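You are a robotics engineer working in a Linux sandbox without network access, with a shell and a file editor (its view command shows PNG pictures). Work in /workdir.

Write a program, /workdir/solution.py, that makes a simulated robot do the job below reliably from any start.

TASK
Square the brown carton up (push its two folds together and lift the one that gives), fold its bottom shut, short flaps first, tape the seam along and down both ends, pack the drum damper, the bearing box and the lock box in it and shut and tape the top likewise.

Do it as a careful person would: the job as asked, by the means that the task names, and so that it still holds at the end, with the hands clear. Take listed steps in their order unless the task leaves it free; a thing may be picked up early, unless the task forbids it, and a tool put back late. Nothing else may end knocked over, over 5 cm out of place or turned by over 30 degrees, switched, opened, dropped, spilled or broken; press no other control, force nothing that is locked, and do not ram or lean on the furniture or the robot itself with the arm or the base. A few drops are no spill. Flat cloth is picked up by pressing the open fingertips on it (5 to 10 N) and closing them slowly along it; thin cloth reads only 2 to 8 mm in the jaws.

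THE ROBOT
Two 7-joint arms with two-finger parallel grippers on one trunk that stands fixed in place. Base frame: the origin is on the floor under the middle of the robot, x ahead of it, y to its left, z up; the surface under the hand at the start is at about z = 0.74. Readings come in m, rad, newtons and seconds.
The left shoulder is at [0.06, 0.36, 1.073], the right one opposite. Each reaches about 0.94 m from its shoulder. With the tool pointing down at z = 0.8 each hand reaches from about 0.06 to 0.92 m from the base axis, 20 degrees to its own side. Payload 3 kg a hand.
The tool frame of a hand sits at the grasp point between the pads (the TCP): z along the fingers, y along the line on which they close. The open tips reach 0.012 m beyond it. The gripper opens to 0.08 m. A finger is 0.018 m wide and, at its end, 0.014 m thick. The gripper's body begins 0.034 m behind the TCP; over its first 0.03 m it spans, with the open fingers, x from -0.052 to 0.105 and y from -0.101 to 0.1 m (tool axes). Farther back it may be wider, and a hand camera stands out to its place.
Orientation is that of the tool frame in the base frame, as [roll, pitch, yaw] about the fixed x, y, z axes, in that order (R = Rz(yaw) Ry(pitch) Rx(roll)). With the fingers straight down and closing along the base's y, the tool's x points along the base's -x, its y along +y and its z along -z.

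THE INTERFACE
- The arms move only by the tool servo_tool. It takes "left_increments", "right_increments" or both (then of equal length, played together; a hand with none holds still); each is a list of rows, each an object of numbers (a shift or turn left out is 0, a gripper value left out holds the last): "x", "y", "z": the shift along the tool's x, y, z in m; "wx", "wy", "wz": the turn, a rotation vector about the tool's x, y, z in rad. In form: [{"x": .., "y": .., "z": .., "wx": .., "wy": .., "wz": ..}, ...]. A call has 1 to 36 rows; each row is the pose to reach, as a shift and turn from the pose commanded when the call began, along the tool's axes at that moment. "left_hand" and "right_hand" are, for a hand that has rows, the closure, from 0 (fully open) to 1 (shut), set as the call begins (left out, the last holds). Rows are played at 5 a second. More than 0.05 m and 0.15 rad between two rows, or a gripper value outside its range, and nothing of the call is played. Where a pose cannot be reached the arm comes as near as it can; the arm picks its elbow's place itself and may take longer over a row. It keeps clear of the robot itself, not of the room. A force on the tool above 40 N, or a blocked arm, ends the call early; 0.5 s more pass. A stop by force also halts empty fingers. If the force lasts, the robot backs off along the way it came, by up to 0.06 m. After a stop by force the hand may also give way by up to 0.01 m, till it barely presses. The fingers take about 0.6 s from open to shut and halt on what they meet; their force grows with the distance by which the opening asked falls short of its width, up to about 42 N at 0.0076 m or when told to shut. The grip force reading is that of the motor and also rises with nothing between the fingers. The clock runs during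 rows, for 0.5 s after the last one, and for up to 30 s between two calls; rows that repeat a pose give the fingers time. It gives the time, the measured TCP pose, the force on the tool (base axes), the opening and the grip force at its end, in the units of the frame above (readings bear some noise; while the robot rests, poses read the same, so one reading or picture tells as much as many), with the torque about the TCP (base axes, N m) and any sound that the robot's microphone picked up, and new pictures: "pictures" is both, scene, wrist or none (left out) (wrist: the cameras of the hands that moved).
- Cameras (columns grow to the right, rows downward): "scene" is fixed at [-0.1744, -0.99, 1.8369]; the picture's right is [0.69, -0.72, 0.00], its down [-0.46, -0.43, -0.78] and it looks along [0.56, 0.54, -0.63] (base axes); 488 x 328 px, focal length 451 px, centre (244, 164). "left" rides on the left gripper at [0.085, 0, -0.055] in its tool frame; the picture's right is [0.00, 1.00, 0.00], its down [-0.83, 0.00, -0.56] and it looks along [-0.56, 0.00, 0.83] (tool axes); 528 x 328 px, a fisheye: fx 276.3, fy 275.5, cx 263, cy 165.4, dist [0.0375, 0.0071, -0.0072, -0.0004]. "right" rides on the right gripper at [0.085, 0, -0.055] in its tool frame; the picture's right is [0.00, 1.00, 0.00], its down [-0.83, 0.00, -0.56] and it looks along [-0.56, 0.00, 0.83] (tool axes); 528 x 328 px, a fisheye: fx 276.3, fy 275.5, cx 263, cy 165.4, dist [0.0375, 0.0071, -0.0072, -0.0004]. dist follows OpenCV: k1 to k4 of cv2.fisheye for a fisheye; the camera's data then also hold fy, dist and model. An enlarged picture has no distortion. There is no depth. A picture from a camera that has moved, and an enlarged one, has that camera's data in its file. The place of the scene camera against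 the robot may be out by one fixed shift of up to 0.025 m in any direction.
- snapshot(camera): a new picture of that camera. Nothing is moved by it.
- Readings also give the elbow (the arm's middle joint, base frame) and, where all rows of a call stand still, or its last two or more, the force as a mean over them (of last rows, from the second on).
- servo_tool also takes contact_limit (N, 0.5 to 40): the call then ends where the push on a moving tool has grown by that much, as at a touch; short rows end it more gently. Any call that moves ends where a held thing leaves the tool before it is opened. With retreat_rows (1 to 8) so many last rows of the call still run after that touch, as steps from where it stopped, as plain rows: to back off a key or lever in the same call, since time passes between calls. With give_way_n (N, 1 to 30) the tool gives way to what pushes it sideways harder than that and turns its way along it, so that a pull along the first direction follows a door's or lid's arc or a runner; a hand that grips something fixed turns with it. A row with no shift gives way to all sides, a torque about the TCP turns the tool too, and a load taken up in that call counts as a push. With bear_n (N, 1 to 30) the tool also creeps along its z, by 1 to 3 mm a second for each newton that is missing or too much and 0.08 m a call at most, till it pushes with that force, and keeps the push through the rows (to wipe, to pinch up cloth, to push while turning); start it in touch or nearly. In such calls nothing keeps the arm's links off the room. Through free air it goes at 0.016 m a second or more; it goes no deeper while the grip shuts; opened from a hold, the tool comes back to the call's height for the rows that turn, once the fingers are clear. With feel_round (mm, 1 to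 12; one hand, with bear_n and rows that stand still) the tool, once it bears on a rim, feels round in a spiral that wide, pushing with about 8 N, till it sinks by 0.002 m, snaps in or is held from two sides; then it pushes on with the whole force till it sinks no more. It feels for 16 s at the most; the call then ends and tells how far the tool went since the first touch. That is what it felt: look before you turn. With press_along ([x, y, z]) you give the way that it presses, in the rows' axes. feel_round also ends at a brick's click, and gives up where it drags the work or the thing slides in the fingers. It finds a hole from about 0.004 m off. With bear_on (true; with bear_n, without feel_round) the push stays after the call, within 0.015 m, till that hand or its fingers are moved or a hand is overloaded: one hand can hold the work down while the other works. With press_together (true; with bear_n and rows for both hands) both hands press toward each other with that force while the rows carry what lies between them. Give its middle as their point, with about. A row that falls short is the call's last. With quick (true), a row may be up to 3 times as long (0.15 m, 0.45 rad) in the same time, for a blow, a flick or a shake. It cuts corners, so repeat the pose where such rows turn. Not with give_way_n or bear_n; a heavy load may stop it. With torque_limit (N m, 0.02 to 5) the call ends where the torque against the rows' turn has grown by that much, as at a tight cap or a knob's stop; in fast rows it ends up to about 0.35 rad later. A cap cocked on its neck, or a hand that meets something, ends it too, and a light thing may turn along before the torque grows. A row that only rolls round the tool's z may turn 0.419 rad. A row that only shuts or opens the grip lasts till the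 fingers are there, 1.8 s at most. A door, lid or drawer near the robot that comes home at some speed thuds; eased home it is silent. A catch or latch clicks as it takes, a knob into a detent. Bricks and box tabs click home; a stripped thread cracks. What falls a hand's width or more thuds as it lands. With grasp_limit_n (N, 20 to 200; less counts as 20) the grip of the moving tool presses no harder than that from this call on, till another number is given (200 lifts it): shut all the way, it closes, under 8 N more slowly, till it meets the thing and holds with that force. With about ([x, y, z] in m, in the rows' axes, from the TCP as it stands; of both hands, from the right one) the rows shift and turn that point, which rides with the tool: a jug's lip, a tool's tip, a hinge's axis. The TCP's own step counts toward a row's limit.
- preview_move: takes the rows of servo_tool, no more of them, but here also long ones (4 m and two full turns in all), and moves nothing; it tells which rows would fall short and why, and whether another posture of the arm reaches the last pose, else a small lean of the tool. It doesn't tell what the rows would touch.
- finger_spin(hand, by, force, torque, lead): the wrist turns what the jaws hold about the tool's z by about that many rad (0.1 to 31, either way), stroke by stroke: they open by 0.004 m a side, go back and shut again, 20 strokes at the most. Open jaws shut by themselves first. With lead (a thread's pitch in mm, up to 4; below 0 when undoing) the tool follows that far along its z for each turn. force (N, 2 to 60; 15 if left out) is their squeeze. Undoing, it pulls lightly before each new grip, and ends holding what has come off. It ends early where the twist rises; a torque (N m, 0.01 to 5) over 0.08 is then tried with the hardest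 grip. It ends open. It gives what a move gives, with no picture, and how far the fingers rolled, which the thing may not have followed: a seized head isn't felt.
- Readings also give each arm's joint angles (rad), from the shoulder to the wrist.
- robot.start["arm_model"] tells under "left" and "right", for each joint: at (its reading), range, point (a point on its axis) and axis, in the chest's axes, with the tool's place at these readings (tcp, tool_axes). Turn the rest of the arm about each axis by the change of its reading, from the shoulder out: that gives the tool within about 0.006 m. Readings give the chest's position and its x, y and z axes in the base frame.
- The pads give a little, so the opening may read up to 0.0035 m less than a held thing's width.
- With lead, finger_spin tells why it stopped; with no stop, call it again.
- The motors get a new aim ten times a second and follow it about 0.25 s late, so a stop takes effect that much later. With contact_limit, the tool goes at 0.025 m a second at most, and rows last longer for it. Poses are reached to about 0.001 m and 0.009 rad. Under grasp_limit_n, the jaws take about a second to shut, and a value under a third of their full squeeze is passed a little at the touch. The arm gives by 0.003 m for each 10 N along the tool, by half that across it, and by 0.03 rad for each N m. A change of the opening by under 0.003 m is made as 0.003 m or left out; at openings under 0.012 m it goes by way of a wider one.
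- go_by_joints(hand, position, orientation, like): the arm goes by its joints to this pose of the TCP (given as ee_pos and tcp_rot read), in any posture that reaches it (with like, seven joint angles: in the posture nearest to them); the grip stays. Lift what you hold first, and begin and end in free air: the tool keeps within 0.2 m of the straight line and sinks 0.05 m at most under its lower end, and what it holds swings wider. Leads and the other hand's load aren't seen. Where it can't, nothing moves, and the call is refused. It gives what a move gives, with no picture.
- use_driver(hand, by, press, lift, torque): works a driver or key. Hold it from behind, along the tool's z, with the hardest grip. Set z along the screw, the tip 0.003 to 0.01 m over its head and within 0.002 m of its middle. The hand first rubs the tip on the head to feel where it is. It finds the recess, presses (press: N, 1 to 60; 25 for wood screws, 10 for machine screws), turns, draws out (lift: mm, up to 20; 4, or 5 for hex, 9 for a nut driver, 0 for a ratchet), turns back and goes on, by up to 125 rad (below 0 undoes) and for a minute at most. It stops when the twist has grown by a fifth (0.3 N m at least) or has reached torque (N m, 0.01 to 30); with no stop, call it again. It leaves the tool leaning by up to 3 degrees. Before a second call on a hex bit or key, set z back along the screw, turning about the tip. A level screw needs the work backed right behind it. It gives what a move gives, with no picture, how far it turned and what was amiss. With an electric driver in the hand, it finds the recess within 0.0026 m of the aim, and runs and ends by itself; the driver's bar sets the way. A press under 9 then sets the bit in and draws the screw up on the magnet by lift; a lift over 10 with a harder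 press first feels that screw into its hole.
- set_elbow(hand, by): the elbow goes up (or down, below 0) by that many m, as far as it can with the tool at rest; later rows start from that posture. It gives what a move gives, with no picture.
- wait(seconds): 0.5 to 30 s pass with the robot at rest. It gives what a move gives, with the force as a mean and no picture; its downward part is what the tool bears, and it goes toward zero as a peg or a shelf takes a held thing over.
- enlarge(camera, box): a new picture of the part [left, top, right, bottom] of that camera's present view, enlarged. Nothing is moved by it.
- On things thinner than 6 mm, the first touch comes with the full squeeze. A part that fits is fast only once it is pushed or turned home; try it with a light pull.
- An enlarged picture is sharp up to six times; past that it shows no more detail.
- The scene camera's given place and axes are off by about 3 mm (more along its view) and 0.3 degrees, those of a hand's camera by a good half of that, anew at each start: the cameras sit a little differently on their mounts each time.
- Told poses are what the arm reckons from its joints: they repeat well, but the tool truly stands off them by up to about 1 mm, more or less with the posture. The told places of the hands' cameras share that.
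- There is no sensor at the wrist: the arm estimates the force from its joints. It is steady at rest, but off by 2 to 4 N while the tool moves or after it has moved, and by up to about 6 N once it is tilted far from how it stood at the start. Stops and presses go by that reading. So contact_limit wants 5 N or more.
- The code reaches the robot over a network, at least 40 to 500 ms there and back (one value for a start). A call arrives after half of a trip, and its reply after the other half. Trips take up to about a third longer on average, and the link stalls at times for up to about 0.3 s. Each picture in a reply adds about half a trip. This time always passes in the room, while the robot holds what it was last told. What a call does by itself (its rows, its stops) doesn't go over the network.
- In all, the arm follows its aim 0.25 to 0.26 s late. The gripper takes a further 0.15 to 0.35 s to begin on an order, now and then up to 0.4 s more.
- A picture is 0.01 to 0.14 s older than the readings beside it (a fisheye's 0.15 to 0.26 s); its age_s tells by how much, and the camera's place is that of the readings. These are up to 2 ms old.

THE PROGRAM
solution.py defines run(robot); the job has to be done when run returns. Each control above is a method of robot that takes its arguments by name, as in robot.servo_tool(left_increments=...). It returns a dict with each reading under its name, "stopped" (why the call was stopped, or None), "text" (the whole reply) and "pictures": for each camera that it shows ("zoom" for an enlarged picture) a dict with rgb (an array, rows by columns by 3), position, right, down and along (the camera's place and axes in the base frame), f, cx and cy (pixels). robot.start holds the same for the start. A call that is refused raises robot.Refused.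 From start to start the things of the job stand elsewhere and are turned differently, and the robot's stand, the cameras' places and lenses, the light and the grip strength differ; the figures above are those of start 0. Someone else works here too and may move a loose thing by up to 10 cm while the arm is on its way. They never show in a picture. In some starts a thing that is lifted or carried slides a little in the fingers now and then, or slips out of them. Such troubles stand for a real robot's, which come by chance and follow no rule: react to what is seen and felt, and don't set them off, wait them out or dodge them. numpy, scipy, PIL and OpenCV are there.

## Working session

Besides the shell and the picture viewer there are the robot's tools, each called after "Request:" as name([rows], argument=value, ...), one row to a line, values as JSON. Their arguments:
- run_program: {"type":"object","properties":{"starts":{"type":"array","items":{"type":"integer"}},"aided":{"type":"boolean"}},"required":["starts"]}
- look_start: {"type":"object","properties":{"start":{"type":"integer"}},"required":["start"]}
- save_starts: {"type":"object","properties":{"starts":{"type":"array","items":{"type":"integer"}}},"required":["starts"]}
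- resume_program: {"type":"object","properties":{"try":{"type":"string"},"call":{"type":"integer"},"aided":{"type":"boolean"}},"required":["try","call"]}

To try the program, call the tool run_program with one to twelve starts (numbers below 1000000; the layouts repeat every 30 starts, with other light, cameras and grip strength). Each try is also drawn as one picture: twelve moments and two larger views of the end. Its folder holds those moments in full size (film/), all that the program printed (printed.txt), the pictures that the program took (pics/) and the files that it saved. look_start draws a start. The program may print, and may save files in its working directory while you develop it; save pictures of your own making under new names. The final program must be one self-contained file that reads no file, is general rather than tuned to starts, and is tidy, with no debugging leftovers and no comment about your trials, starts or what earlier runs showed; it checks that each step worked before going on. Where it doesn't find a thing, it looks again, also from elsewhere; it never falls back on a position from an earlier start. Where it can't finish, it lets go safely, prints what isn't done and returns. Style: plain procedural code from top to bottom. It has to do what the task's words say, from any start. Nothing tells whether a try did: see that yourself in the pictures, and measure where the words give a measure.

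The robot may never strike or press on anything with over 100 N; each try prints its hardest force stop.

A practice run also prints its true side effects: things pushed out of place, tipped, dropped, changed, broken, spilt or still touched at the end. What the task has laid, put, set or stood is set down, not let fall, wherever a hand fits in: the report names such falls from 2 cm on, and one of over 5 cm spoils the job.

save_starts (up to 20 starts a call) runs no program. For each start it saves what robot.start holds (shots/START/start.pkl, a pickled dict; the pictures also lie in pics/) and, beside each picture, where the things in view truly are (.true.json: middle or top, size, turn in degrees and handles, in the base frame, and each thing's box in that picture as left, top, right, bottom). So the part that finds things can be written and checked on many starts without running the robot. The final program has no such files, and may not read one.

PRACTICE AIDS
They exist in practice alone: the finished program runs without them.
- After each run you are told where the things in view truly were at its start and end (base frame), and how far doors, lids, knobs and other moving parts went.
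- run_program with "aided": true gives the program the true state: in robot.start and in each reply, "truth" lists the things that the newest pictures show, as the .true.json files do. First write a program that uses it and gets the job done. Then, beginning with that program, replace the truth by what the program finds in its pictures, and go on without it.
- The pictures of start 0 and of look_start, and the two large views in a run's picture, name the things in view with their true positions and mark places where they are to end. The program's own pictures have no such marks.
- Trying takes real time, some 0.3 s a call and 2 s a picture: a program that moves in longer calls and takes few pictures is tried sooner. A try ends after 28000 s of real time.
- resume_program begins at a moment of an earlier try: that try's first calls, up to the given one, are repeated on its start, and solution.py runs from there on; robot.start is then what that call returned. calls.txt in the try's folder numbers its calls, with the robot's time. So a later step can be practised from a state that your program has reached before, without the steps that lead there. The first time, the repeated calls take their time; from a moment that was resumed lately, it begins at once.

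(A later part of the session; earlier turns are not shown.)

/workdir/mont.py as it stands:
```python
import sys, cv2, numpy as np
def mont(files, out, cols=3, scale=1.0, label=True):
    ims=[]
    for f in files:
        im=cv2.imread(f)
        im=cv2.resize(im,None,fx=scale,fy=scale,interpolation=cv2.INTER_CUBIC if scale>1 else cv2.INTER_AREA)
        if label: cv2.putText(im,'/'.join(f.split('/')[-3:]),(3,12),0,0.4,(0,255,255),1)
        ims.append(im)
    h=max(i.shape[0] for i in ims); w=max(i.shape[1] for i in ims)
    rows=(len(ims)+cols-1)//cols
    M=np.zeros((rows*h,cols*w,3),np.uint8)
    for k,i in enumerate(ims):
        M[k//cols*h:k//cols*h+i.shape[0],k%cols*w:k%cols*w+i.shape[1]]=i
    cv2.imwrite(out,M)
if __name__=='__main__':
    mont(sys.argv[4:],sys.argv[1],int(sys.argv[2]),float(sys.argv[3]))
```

```bash
cd /workdir && sed -n '/== packing the lock/,$p' runs/055_start32/seen.txt | cut -c1-150 | grep -v carton; sed -n '/== packing the lock/,$p' runs/055_start32/moves.txt | cut -c1-130 | sed -n '6,22p'; for s in 36 42 48 35; do grep -E "fold_long_flaps:100[2-5]" runs/055_start$s/moves.txt | head -3 | tail -2 | cut -c1-120; done; ls runs/055_start32/pics | tail -8
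```

```text
== packing the lock box #238 t468
   part #242 lock box true [0.72, 0.4] 0 err [1.3, 0.9] mm 0.6 deg
   inside #254 lock box False ([0.004, 0.481, -0.058], -17.0, 90) seen False
   part #259 lock box true [0.67, 0.403] -17 err [1.6, -2.8] mm -4.2 deg
   part #263 lock box true [0.67, 0.403] -17 err [1.3, -1.3] mm 0.7 deg
   part #267 lock box true [0.67, 0.403] -17 err [7.1, 18.1] mm 1.4 deg
   part #271 lock box true [0.67, 0.403] -17 err [6.9, 17.7] mm 1.4 deg
   part #280 lock box true [0.67, 0.403] -17 err [6.9, 18.1] mm 1.7 deg
   part #289 lock box true [0.67, 0.403] -17 err [7.1, 18.5] mm 2.0 deg
#245 t481 set_jaws:219 l [0.6841, 0.3981, 0.7698] F[1.0, -2.0, 2.0] w0.0486
#246 t483 lower_into_carton:1057 l [0.6835, 0.3984, 0.9062] F[-0.0, -0.0, 1.0] w0.0374 stopped in row 6 (left hand): the held thin
#247 t484 lift_to:244 l [0.6836, 0.3986, 0.9825] F[2.0, 0.0, 1.0] w0.0000
#248 t487 stand_by:552 l [0.6144, 0.1106, 1.1002] F[1.0, 0.0, 0.0] w0.0797 r [0.6137, -0.2703, 1.0997] F[-0.0, 1.0, 1.0] w0.0800
#255 t492 stand_by:552 r [0.6138, -0.2703, 1.0997] F[0.0, 1.0, 1.0] w0.0800
#256 t495 search_part:662 l [0.5497, 0.2006, 1.0996] F[0.0, -1.0, 0.0] w0.0797
#260 t500 pick_up:677 l [0.6694, 0.4014, 0.9903] F[1.0, -1.0, -1.0] w0.0797
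#261 t501 pick_up:678 l [0.6698, 0.4013, 0.9117] F[1.0, -0.0, 1.0] w0.0797
#264 t506 pick_up:677 l [0.6706, 0.4003, 0.9896] F[0.0, -0.0, -1.0] w0.0797
#265 t508 pick_up:678 l [0.6711, 0.4002, 0.9114] F[0.0, 1.0, 1.0] w0.0797
#268 t511 pick_up:677 l [0.677, 0.4199, 0.9902] F[1.0, 0.0, 0.0] w0.0797
#269 t513 pick_up:678 l [0.6763, 0.419, 0.9112] F[0.0, -0.0, -1.0] w0.0797
#272 t516 pick_up:689 l [0.6874, 0.4584, 0.811] F[1.0, -0.0, 0.0] w0.0717
#273 t519 pick_up:690 l [0.6874, 0.4587, 0.7705] F[1.0, -1.0, 1.0] w0.0717
#274 t522 set_jaws:219 l [0.6874, 0.4587, 0.7706] F[1.0, -1.0, 1.0] w0.0000
#275 t524 set_jaws:219 l [0.6874, 0.4588, 0.7706] F[1.0, -1.0, 1.0] w0.0717
#276 t525 lift_to:244 l [0.6865, 0.4589, 0.8792] F[2.0, 0.0, -0.0] w0.0717
#108 t226 fold_long_flaps:1005 r [0.7079, -0.243, 1.0753] F[-2.0, -1.0, 2.0] w0.0639
#195 t407 fold_long_flaps:1003 l [0.5985, -0.0765, 0.9341] F[-0.0, -2.0, 2.0] w0.0518
#121 t239 fold_long_flaps:1005 r [0.706, -0.2558, 1.0748] F[-3.0, -2.0, 1.0] w0.0639
#282 t562 fold_long_flaps:1003 l [0.5838, -0.0787, 0.8595] F[-1.0, -1.0, 12.0] w0.0513
#131 t260 fold_long_flaps:1005 r [0.7096, -0.2551, 1.0738] F[-1.0, -0.0, -1.0] w0.0639
#296 t607 fold_long_flaps:1003 l [0.5805, -0.0791, 0.8599] F[0.0, -2.0, 12.0] w0.0515
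#109 t250 fold_long_flaps:1005 r [0.7073, -0.2547, 1.0745] F[0.0, -1.0, -0.0] w0.0641
#286 t665 fold_long_flaps:1003 l [0.5842, -0.0857, 0.8598] F[0.0, -3.0, 9.0] w0.0516
309_left.json
309_left.png
313_left.json
313_left.png
323_left.json
323_left.png
332_left.json
332_left.png
```

```bash
cd /workdir && ls runs/055_start32/pics | grep png | tail -12 | tr '\n' ' '; python3 mont.py v/m.png 2 1 $(ls runs/055_start32/pics/*left.png | tail -7 | head -4)
```

```text
283_left.png 291_left.png 292_right.png 294_left.png 295_right.png 299_left.png 301_right.png 305_left.png 309_left.png 313_left.png 323_left.png 332_left.png 
```

View /workdir/v/m.png

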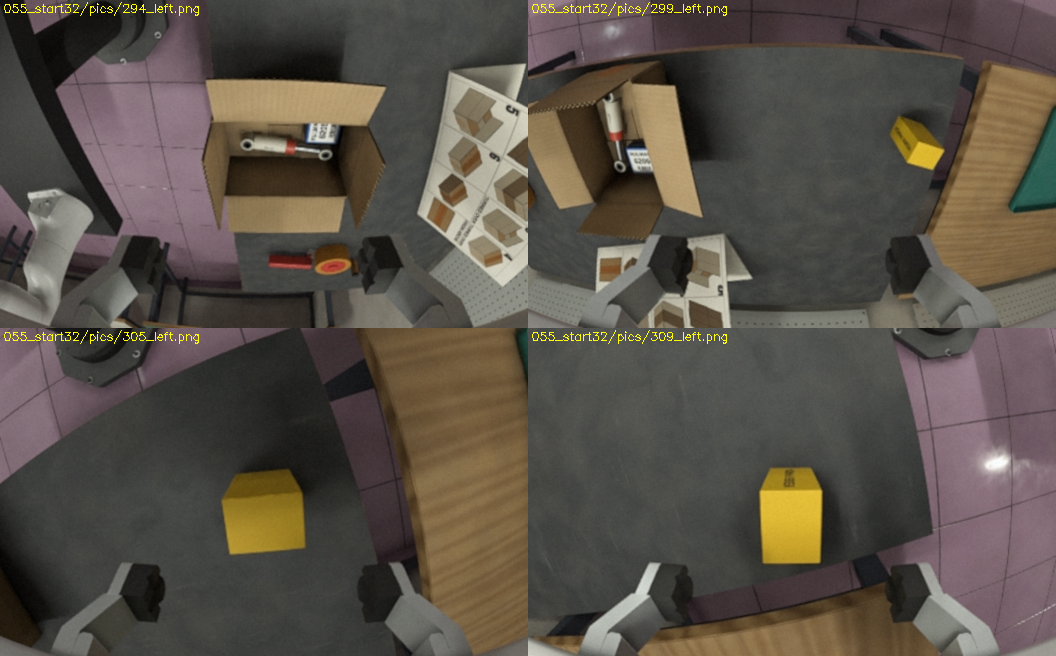

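```bash
cd /workdir && wc -l p1_base.py p2_see.py p3_job.py && cat p1_base.py
```

```text
  258 p1_base.py
  258 p2_see.py
  826 p3_job.py
 1342 total
"""Square up a flat carton, shut and tape its bottom, pack three parts, shut and tape its top.

Lengths are in m and angles in degrees. Poses are 4 x 4 matrices in the base frame.
"""
import re
from contextlib import suppress
from types import SimpleNamespace

import cv2
import numpy as np
from scipy.spatial.transform import Rotation

X, Y, Z = np.eye(3)
HANDS = ("left", "right")
SIDE = {"left": 1, "right": -1}
TABLE = 0.74

# The carton: inner length and width, wall height, flap length, board thickness.
LENGTH, WIDTH, WALL, FLAP, BOARD = 0.21, 0.15, 0.101, 0.076, 0.0035

DAMPER, BEARING, LOCK = "drum damper", "bearing box", "lock box"
PARTS = {DAMPER: (0.166, 0.026, 0.027), BEARING: (0.056, 0.056, 0.024), LOCK: (0.09, 0.05, 0.038)}

# The tape gun's frame lies on the table under its middle, x toward its roller.
GUN_HANDLE = 0.022
GUN_GRIP = np.array([-0.041, -0.017, 0.029])
GUN_ROLLER = np.array([0.141, -0.0505, 0.029])

S = SimpleNamespace()  # the robot, its last reply, the commanded poses and what has been seen


class NotDone(Exception):
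    """A step could not be finished."""


def must(worked, trouble):
    if not worked:
        raise NotDone(trouble)


# ---------------------------------------------------------------- geometry

def unit(v):
    return np.asarray(v, float) / np.linalg.norm(v)


def sin(angle):
    return np.sin(np.radians(angle))


def cos(angle):
    return np.cos(np.radians(angle))


def wrap(angle, period=360):
    return (angle + period / 2) % period - period / 2


def bearing_of(v):
    return np.degrees(np.arctan2(v[1], v[0]))


def rot(axis, angle):
    return Rotation.from_rotvec(unit(axis) * np.radians(angle)).as_matrix()


def pose(place=(0, 0, 0), axes=np.eye(3)):
    T = np.eye(4)
    T[:3, :3], T[:3, 3] = axes, place
    return T


def on_table(x, y, yaw=0):
    return pose([x, y, TABLE], rot(Z, yaw))


def inv(T):
    return pose(-T[:3, :3].T @ T[:3, 3], T[:3, :3].T)


def at(T, points):
    return np.asarray(points, float) @ T[:3, :3].T + T[:3, 3]


def shifted(T, shift):
    return pose(T[:3, 3] + shift, T[:3, :3])


def raised(T, height):
    return shifted(T, Z * height)


def turn_between(A, B):
    return Rotation.from_matrix(A[:3, :3].T @ B[:3, :3]).as_rotvec()


def apart(A, B):
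    return np.linalg.norm(A[:3, 3] - B[:3, 3]), np.degrees(np.linalg.norm(turn_between(A, B)))


def blend(A, B, s):
    turn = Rotation.from_rotvec(s * turn_between(A, B)).as_matrix()
    return pose(A[:3, 3] + s * (B[:3, 3] - A[:3, 3]), A[:3, :3] @ turn)


def corners(low, high):
    return np.array([(x, y, z) for x in (low[0], high[0]) for y in (low[1], high[1]) for z in (low[2], high[2])])


def downward(heading, tilt=0):
    """Tool axes with the fingers down, the camera toward heading and the wrist leaning away from it by tilt."""
    return rot(Z, heading) @ rot(Y, -tilt) @ np.diag([1.0, -1.0, -1.0])


def fingertip(place, axes, edge):
    """The tool pose that puts a fingertip edge at place: +1 is the camera's side, -1 the other."""
    return pose(place, axes) @ pose([-0.008 * edge, 0, -0.012])


def shoulder(hand):
    return np.array([0.06, 0.36 * SIDE[hand], 1.073])


def azimuth(hand, T):
    return bearing_of(at(T, [0, 0, -0.21]) - shoulder(hand))


def wrist_roll(hand, T):
    """About how far the last joint is turned at T; it has room from -209 to 119."""
    x, y = T[:3, 0], T[:3, 1]
    return wrap(SIDE[hand] * (bearing_of([x[0] - y[1], x[1] + y[0]]) - azimuth(hand, T)) - 135) - 45


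def heading_of(hand, T):
    """The camera's heading, counted within the range that the wrist can roll through."""
    return azimuth(hand, T) + SIDE[hand] * (wrist_roll(hand, T) + 180)


def in_reach(hand, T):
    """Whether the arm gets to T without being stretched out and with room left in its wrist."""
    x, y, z = at(inv(T), shoulder(hand))
    out = (at(T, [0, 0, -0.21]) - shoulder(hand))[:2]
    lean = np.degrees(np.arcsin(T[:2, 2] @ unit(out)))
    return np.hypot(np.hypot(x, y) - 0.088, z + 0.21) < 0.695 and -190 < wrist_roll(hand, T) < 90 and lean < 150 * np.linalg.norm(out) - 46


# ---------------------------------------------------------------- moving

def reading(hand, name):
    return np.array(S.reply[f"{hand}_{name}"])


def measured(hand):
    return pose(reading(hand, "ee_pos"), Rotation.from_euler("xyz", reading(hand, "tcp_rot")).as_matrix())


def jaws(hand):
    return float(reading(hand, "gripper_width"))


def row_to(start, T):
    values = [*at(inv(start), T[:3, 3]), *turn_between(start, T)]
    return dict(zip(("x", "y", "z", "wx", "wy", "wz"), map(float, values)))


def rows_through(ways, step, turn):
    """Poses at most step and turn apart that take each hand through its way, all hands in time with each other."""
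    legs = max(map(len, ways.values()))
    ways = {hand: [S.aim[hand]] + way + [way[-1]] * (legs - len(way)) for hand, way in ways.items()}
    rows = []
    for i in range(legs):
        count = max(1, int(np.ceil(max(np.max(np.divide(apart(way[i], way[i + 1]), (step, turn))) for way in ways.values()))))
        rows += [{hand: blend(way[i], way[i + 1], (k + 1) / count) for hand, way in ways.items()} for k in range(count)]
    return rows


def play(rows, options):
    """Play the rows in one call. Returns whether all hands got to the last one."""
    increments = {f"{hand}_increments": [row_to(S.aim[hand], row[hand]) for row in rows] for hand in rows[0]}
    S.reply = S.robot.servo_tool(**increments, **options)
    S.sounds += re.findall(r"\b(?:rip|snap)\b", S.reply["text"])
    arrived = not S.reply["stopped"]
    for hand, T in rows[-1].items():
        distance, angle = apart(T, measured(hand))
        short = distance > 0.005 + 0.0006 * np.linalg.norm(reading(hand, "contact_force")) or angle > 5
        S.aim[hand] = measured(hand) if S.reply["stopped"] or short else T
        arrived = arrived and not short
    return arrived


def move(left=None, right=None, step=0.04, turn=8.0, rest=0, opening=None, **options):
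    """Take the hands through their poses together. Returns whether they went all the way.

    A single row at which the arms would come too near each other is left out.
    """
    ways = {hand: way if isinstance(way, list) else [way] for hand, way in zip(HANDS, (left, right)) if way is not None}
    for hand, width in (opening or {}).items():
        ways.setdefault(hand, [S.aim[hand]])
        options[f"{hand}_hand"] = float(np.clip(1 - width / 0.08, 0, 1))
    rows, left_out, S.sounds = rows_through(ways, step, turn), 0, []
    rows += rows[-1:] * rest
    while rows:
        if play(rows[:36], options):
            rows = rows[36:]
            continue
        near = re.search(r"row (\d+): the arm would meet", S.reply["text"])
        if not near or left_out == 3:
            return False
        rows, left_out = rows[int(near[1]):] or rows[-1:], left_out + 1
        rows = rows_through({hand: [row[hand] for row in rows] for hand in ways}, 0.045, 8.2)
    return True


def go(left=None, right=None, **options):
    must(move(left, right, **options), f"a hand was held up ({S.reply['stopped'] or 'it fell short'})")


def set_jaws(hand, width):
    move(opening={hand: width}, rest=4)
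    return jaws(hand)


def way_to(hand, T, start=None):
    """Poses on a straight line to T that roll the wrist round the side where it has room."""
    start = S.aim[hand] if start is None else start
    first, last = heading_of(hand, start), heading_of(hand, T)
    A, B = start @ pose(axes=rot(Z, first)), T @ pose(axes=rot(Z, last))
    return [blend(A, B, s) @ pose(axes=rot(Z, -first - s * (last - first))) for s in np.linspace(0, 1, 7)[1:]]


def travel(left=None, right=None, **options):
    """Take the hands through free air; an arm that runs out of room in a joint changes its posture and goes on."""
    goals = {hand: T for hand, T in zip(HANDS, (left, right)) if T is not None}
    if not move(**{hand: way_to(hand, T) for hand, T in goals.items()}, **options):
        must(not S.reply["stopped"], f"a hand was held up ({S.reply['stopped']})")
        straighten(goals)
        go(**{hand: way_to(hand, T) for hand, T in goals.items()}, **options)


def lift_to(height, hands=HANDS):
    """Draw the hands straight up, if they are lower."""
    ways = {hand: raised(S.aim[hand], height - S.aim[hand][2, 3]) for hand in hands if S.aim[hand][2, 3] < height - 0.005}
    if ways:
        move(**ways)


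def straighten(hands=HANDS):
    """Bring the arms back to their plain posture, in which all joints have room. The hands must be in free air."""
    for hand in hands:
        joints, T = reading(hand, "joint angles"), S.aim[hand]
        if abs(joints[2]) > 0.35 or abs(joints[4]) > 1.6:
            plain = np.radians([-SIDE[hand] * azimuth(hand, T), 20, 0, 105, 0, 55, wrist_roll(hand, T)])
            with suppress(S.robot.Refused):
                S.reply = S.robot.go_by_joints(hand=hand, position=T[:3, 3].tolist(), like=plain.tolist(),
                                               orientation=Rotation.from_matrix(T[:3, :3]).as_euler("xyz").tolist())
                S.aim[hand] = measured(hand)
```

```bash
cd /workdir && cat p2_see.py
```

```text
# ---------------------------------------------------------------- seeing

# A hand's camera in the tool frame: its place and the way it looks.
CAMERA_PLACE, CAMERA_VIEW = np.array([0.085, 0, -0.055]), np.array([-0.56, 0, 0.83])
KEY_COLOUR = {DAMPER: "red", BEARING: "blue", LOCK: "yellow"}


def plane(xs, ys, z):
    return np.stack(np.broadcast_arrays(np.reshape(xs, (-1, 1)), np.reshape(ys, (1, -1)), z), axis=-1)


def sample(picture, points):
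    """A fisheye picture's tones at a grid of points; NaN where they are out of view or behind the open fingers."""
    x, y, z = np.moveaxis((points - picture["position"]) @ np.array([picture["right"], picture["down"], picture["along"]]).T, -1, 0)
    angle = np.arctan2(np.hypot(x, y), z)
    scale = angle * np.polyval([*picture["dist"][::-1], 1], angle ** 2) / (np.hypot(x, y) + 1e-9)
    right, down = np.float32(x * scale), np.float32(y * scale)
    tones = cv2.remap(picture["tones"], np.float32(picture["cx"] - 0.5 + picture["f"] * right), np.float32(picture["cy"] - 0.5 + picture["fy"] * down),
                      cv2.INTER_LINEAR, borderValue=(np.nan,) * 3)
    tones[(down > 0.21) & (abs(right) > 0.32) & (abs(right) < 0.36 + 0.85 * down) | (down > 0.55) | (angle > 1.2)] = np.nan
    return tones


def rays(picture, pixels):
    """The directions, in the base frame, in which a fisheye picture sees the pixels (column, row)."""
    lens = np.array([[picture["f"], 0, picture["cx"] - 0.5], [0, picture["fy"], picture["cy"] - 0.5], [0, 0, 1]])
    flat = cv2.fisheye.undistortPoints(np.asarray(pixels, float).reshape(-1, 1, 2), lens, np.array(picture["dist"], float))[:, 0]
    return flat @ np.array([picture["right"], picture["down"]]) + picture["along"]


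def with_tones(picture):
    """Add the logarithms of red / green, green / blue and brightness, each against that of the grey table."""
    red, green, blue = np.moveaxis(np.log(cv2.GaussianBlur(np.float32(picture["rgb"]), (0, 0), 0.6) + 3), -1, 0)
    picture["tones"] = np.dstack([red - green, green - blue, green])
    table = sample(picture, plane(np.arange(0.58, 0.87, 0.01), np.arange(-0.7, 0.4, 0.01), TABLE)).reshape(-1, 3)
    table = table[np.abs(table[:, :2]).max(axis=1) < 0.17]
    picture["tones"] -= np.median(table if len(table) else np.zeros((1, 3)), axis=0).astype(np.float32)
    return picture


def look(hands=HANDS):
    """Pictures from the resting hands. Each camera's place is tied to its tool's pose, since the moves go by that."""
    S.reply = S.robot.wait(seconds=0.5)
    pictures = [dict(S.robot.snapshot(camera=hand)["pictures"][hand]) for hand in hands]
    for hand, picture in zip(hands, pictures):
        picture["position"] = picture["position"] + np.clip(at(measured(hand), CAMERA_PLACE) - picture["position"], -0.003, 0.003)
    return [with_tones(picture) for picture in pictures]


def evidence(tones, colour):
    """From 1 where the tones surely are of that colour to -1 where they are not; 0 where nothing is seen."""
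    warm, yellow, bright = np.moveaxis(tones, -1, 0)
    margins = {"card": [yellow - 0.17, warm - 0.06, 0.6 - warm, 1.0 - yellow],
               "tape": [yellow - 0.52, warm - 0.28, 0.62 - warm],
               "red": [warm - 0.42, warm - yellow - 0.15],
               "gun": [warm - 0.25, warm + yellow - 0.5],
               "blue": [-yellow - 0.2, -warm - 0.13],
               "yellow": [yellow - 0.55, yellow - 2.8 * warm - 0.05],
               "white": [0.2 - np.hypot(warm, yellow), (bright - 0.35) / 2],
               "table": [0.09 - np.hypot(warm, yellow), (0.5 - abs(bright)) / 2],
               "part": [np.maximum(np.maximum(abs(yellow) - 0.2, warm - 0.3), (bright - 0.5) / 2)]}[colour]
    return np.float32(np.nan_to_num(np.clip(np.min(margins, axis=0) / 0.08, -1, 1)))


def spots(pictures, colour, height, least):
    """Where the patches of a colour with at least so many pixels lie if they are at that height, the largest first."""
    found = []
    for picture in pictures:
        _, _, stats, middles = cv2.connectedComponentsWithStats(np.uint8(evidence(picture["tones"], colour) > 0))
        for area, middle in zip(stats[1:, cv2.CC_STAT_AREA], middles[1:]):
            ray = rays(picture, middle)[0] if area >= least else Z
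            if ray[2] < 0:
                found.append((area, picture["position"] + ray * (height - picture["position"][2]) / ray[2]))
    return [place for _, place in sorted(found, key=lambda entry: -entry[0])]


def fit(pictures, middle, radius, model, starts, steps):
    """Move a model near middle till its outline covers its colours best in the pictures.

    The model turns values into convex pieces for each colour. Returns the values, their score and
    a quality up to 1 that tells how well the first colour fills its outline and ends at it.
    """
    views = []
    for picture in pictures:
        along, distance = unit(middle - picture["position"]), np.linalg.norm(middle - picture["position"])
        right = unit(np.cross(picture["down"], along))
        axes = np.array([right, np.cross(along, right), along])
        reach = np.tan(np.arcsin(min(radius / distance, 0.72)))
        half = int(min(550 * reach, 210))
        tones = sample(picture, picture["position"] + plane(*[np.linspace(-reach, reach, 2 * half + 1)] * 2, 1.0)[..., [1, 0, 2]] @ axes)
        views.append(SimpleNamespace(place=picture["position"], axes=axes, focal=half / reach, half=half, seen=~np.isnan(tones[..., 0]),
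                                     area=(reach / half) ** 2, maps={colour: evidence(tones, colour) for colour in model(starts[0])}))

    def outline(view, pieces):
        mask = np.zeros(view.seen.shape, np.uint8)
        for piece in pieces:
            local = (piece - view.place) @ view.axes.T
            cv2.fillConvexPoly(mask, cv2.convexHull(np.int32(16 * (view.focal * local[:, :2] / local[:, 2:] + view.half) + 0.5)), 1, shift=4)
        return mask

    def score(values):
        masks = [(view, colour, outline(view, pieces)) for colour, pieces in model(values).items() for view in views]
        return sum(cv2.mean(view.maps[colour], mask)[0] * cv2.countNonZero(mask) * view.area for view, colour, mask in masks)

    best = max(np.array(starts, float), key=score)
    top = score(best)
    for scale in (1, 0.5, 0.25, 0.12, 0.06, 0.03):
        for _ in range(12):
            before = top
            for step in np.diag(steps)[np.array(steps) > 0] * scale:
                for trial in (best + step, best - step):
                    gain = score(trial) - top
                    if gain > 0.0002 * abs(top):
                        best, top = trial, top + gain
                        break
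            if top == before:
                break
    (colour, pieces), inside, around, whole = next(iter(model(best).items())), [], [], 0
    for view in views:
        mask = outline(view, pieces)
        inside += list(view.maps[colour][view.seen & (mask > 0)] > 0)
        around += list(view.maps[colour][view.seen & (cv2.dilate(mask, np.ones((17, 17))) > mask)] < 0)
        whole = max(whole, np.sum(view.seen & (mask > 0)) / max(mask.sum(), 1))
    return best, top, min(np.mean(inside), np.mean(around)) if whole > 0.5 and around else 0.0


def find(pictures, places, radius, model, period, enough):
    """Fit a model that lies on the table at one of the places, turned any way. Returns the best pose and its score."""
    def placed(values):
        return {colour: [at(on_table(*values), piece) for piece in pieces] for colour, pieces in model.items()}

    fits, tried = [(None, 0)], []
    for x, y, z in places:
        if 0.42 < x < 1.02 and -0.85 < y < 0.55 and len(tried) < 4 and all(np.hypot(x - a, y - b) > radius / 4 for a, b in tried):
            tried.append((x, y))
            starts = [(x + back * cos(yaw), y + back * sin(yaw), yaw) for yaw in range(0, period, 15) for back in (0, radius / 3)]
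            values, score, quality = fit(pictures, np.array([x, y, z]), radius, placed, starts, (radius / 10, radius / 10, 10))
            if quality > enough:
                fits.append((on_table(*values), score * quality))
    return max(fits, key=lambda entry: entry[1])


def cylinder(start, end, radius):
    axis = unit(np.subtract(end, start))
    side = unit(np.cross(axis, Y))
    ring = np.array([radius * (side * cos(a) + np.cross(axis, side) * sin(a)) for a in range(0, 360, 20)])
    return np.vstack([ring + start, ring + end])


def see_table(pictures):
    """Measure where the table's front and left edges are."""
    xs, ys = np.arange(0.4, 0.86, 0.005), np.arange(-0.7, 0.7, 0.005)
    bare = np.uint8(np.any([evidence(sample(picture, plane(xs, ys, TABLE)), "table") > 0 for picture in pictures], axis=0))
    _, labels, stats, _ = cv2.connectedComponentsWithStats(cv2.morphologyEx(bare, cv2.MORPH_OPEN, np.ones((5, 5))))
    must(len(stats) > 1, "the table is not to be seen")
    bare = labels == 1 + np.argmax(stats[1:, cv2.CC_STAT_AREA])
    S.edge = np.percentile(xs[np.argmax(bare[:, bare.any(axis=0)], axis=0)], 35)
    S.left_edge = np.median(ys[-1 - np.argmax(bare[bare.any(axis=1), ::-1], axis=1)])


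def is_table(points):
    return points[:, 0].min() > S.edge and points[:, 1].max() < S.left_edge


def see_flat(pictures):
    """The pose of the flat carton's middle, with y toward its left fold."""
    half = np.array([WALL / 2 + FLAP, (LENGTH + WIDTH + BOARD) / 2])
    T = find(pictures, spots(pictures, "card", TABLE, 3000), 0.3, {"card": [corners((*-half, 0), (*half, 2.4 * BOARD))]}, 180, 0.8)[0]
    return T if T is None else on_table(*T[:2, 3], wrap(bearing_of(T[:3, 0]), 180))


def see_gun(pictures):
    """The pose of the tape gun, if it lies with the red hub of its roll up."""
    handle, hub = corners((-0.15, -0.0275, 0.016), (-0.024, -0.0075, 0.043)), cylinder((0.038, 0.008, 0.053), (0.038, 0.008, 0.057), 0.036)
    model = {"gun": [handle, cylinder((0.038, 0.008, 0.005), (0.038, 0.008, 0.053), 0.054)], "red": [handle, hub]}
    return find(pictures, spots(pictures, "red", TABLE + 0.04, 150), 0.26, model, 360, 0.7)[0]


def see_part(pictures, name, near=None):
    """A part's pose and its size as it lies; the damper's x points toward its rod."""
    length, width, height = PARTS[name]
    places = spots(pictures, KEY_COLOUR[name], TABLE + height / 2, 15)
    if name == DAMPER:
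        body, ring = (cylinder((a, 0, 0.0135), (b, 0, 0.0135), 0.013) for a, b in ((-0.062, -0.002), (-0.002, 0.014)))
        eyes = [cylinder((x, 0, 0.008), (x, 0, 0.019), 0.011) for x in (-0.072, 0.072)]
        found = [(*find(pictures, places, 0.13, {"white": [body], "red": [ring], "part": eyes}, 360, 0.5), PARTS[name])]
    else:
        found = []
        for size in dict.fromkeys([(length, width, height), (length, height, width), (width, height, length)]):
            box = corners((-size[0] / 2, -size[1] / 2, 0), (size[0] / 2, size[1] / 2, size[2]))
            T, score = find(pictures, places, 0.1, {"part": [box]}, 180, 0.5)
            found.append((T, score * (1.04 if size == PARTS[name] else 1), size))
    T, _, size = max(found, key=lambda entry: entry[1])
    if T is None:
        return None
    if name != DAMPER and near is not None:
        yaw = bearing_of(near.pose[:3, 0])
        T = on_table(*T[:2, 3], yaw + wrap(bearing_of(T[:3, 0]) - yaw, 90 if size[0] == size[1] else 180))
    return SimpleNamespace(name=name, size=size, pose=T)


def panels(carton):
    """The corners of the carton's walls and flaps in its own frame: x along it, z toward the end being worked on."""
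    result = []
    for out, along, half, span, low, upper in ((X, Y, LENGTH / 2, WIDTH / 2, BOARD, carton.short), (-X, Y, LENGTH / 2, WIDTH / 2, BOARD, carton.short),
                                               (Y, X, WIDTH / 2, LENGTH / 2, 0, carton.long[0]), (-Y, X, WIDTH / 2, LENGTH / 2, 0, carton.long[1])):
        height = WALL / 2 - low
        result.append(corners((half, -span, -height), (half + BOARD, span, height)) @ np.array([out, along, Z]))
        for up, angle in ((Z, upper), (-Z, carton.lower)):
            axes = np.array([out * cos(angle) + up * sin(angle), along, up * cos(angle) - out * sin(angle)])
            result.append(out * (half + BOARD / 2) + up * height + corners((-BOARD / 2, 0.002 - span, 0), (BOARD / 2, span - 0.002, FLAP)) @ axes)
    return [panel + carton.shear * panel[:, 1:2] * X for panel in result]


def see_carton(pictures, guess):
    """The squared carton, lying on the same side as the guess: its pose, its shear and, if it stands, its upper flaps."""
    def carton(values):
        x, y, turn, shear, short, *long = np.minimum(values, 90)
        return SimpleNamespace(pose=pose(guess.pose[:3, 3] + [x, y, 0], rot(Z, turn) @ guess.pose[:3, :3]), shear=shear, short=short, long=long, lower=guess.lower)

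    def model(values):
        seen = carton(values)
        return {"card": list(at(seen.pose, panels(seen)))}

    flap = 32 * (guess.pose[2, 2] > 0.9)
    shifts = (0, -0.04, 0.04, -0.08, 0.08)
    starts = [(x, y, 0, guess.shear, guess.short, *guess.long) for x in shifts for y in shifts]
    values = fit(pictures, guess.pose[:3, 3], 0.28, model, starts, (0.02, 0.02, 8, 0, 0, 0, 0))[0]
    values, _, quality = fit(pictures, carton(values).pose[:3, 3], 0.21, model, [values], (0.008, 0.008, 4, 0.1, flap, flap, flap))
    return carton(values) if quality > 0.75 else None


def see_inside(pictures, name):
    """Whether the part's colour shows through the carton's opening."""
    opening = S.carton.pose @ pose([0, 0, WALL / 2])
    places = spots(pictures, KEY_COLOUR[name], opening[2, 3], 12)
    return any(np.all(np.abs(at(inv(opening), place)[:2]) < (LENGTH / 2, WIDTH / 2)) for place in places)


def see_tape(pictures):
    """Whether tape lies on both sides of the seam from end to end."""
    points = at(S.carton.pose, plane(np.linspace(-0.1, 0.1, 41), (-0.012, 0.012), WALL / 2 + BOARD))
    return np.any([evidence(sample(picture, points), "tape") > 0 for picture in pictures], axis=0).mean() > 0.95


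def see_slide(picture):
    """How far the held gun has slid toward its nose. At 0 its red handle still runs out of the top of the picture."""
    middle = round(picture["cx"])
    red, green, blue = np.median(picture["rgb"][:, middle - 10:middle + 10], axis=1).T
    is_handle = (red > 1.5 * np.maximum(green, blue) + 3) | (np.maximum(green, blue) < 14)
    first = int(np.argmax(np.convolve(np.r_[is_handle, np.ones(20)], np.ones(20), "valid") > 17))
    if first < 5:
        return 0.0
    gun = measured("right") @ inv(GUN_HOLD)
    camera, ray = at(inv(gun), picture["position"]), rays(picture, [middle, first])[0] @ gun[:3, :3]
    return float(min(camera[0] + ray[0] * (0.012 - camera[2]) / ray[2] + 0.1535, 0.12))
```

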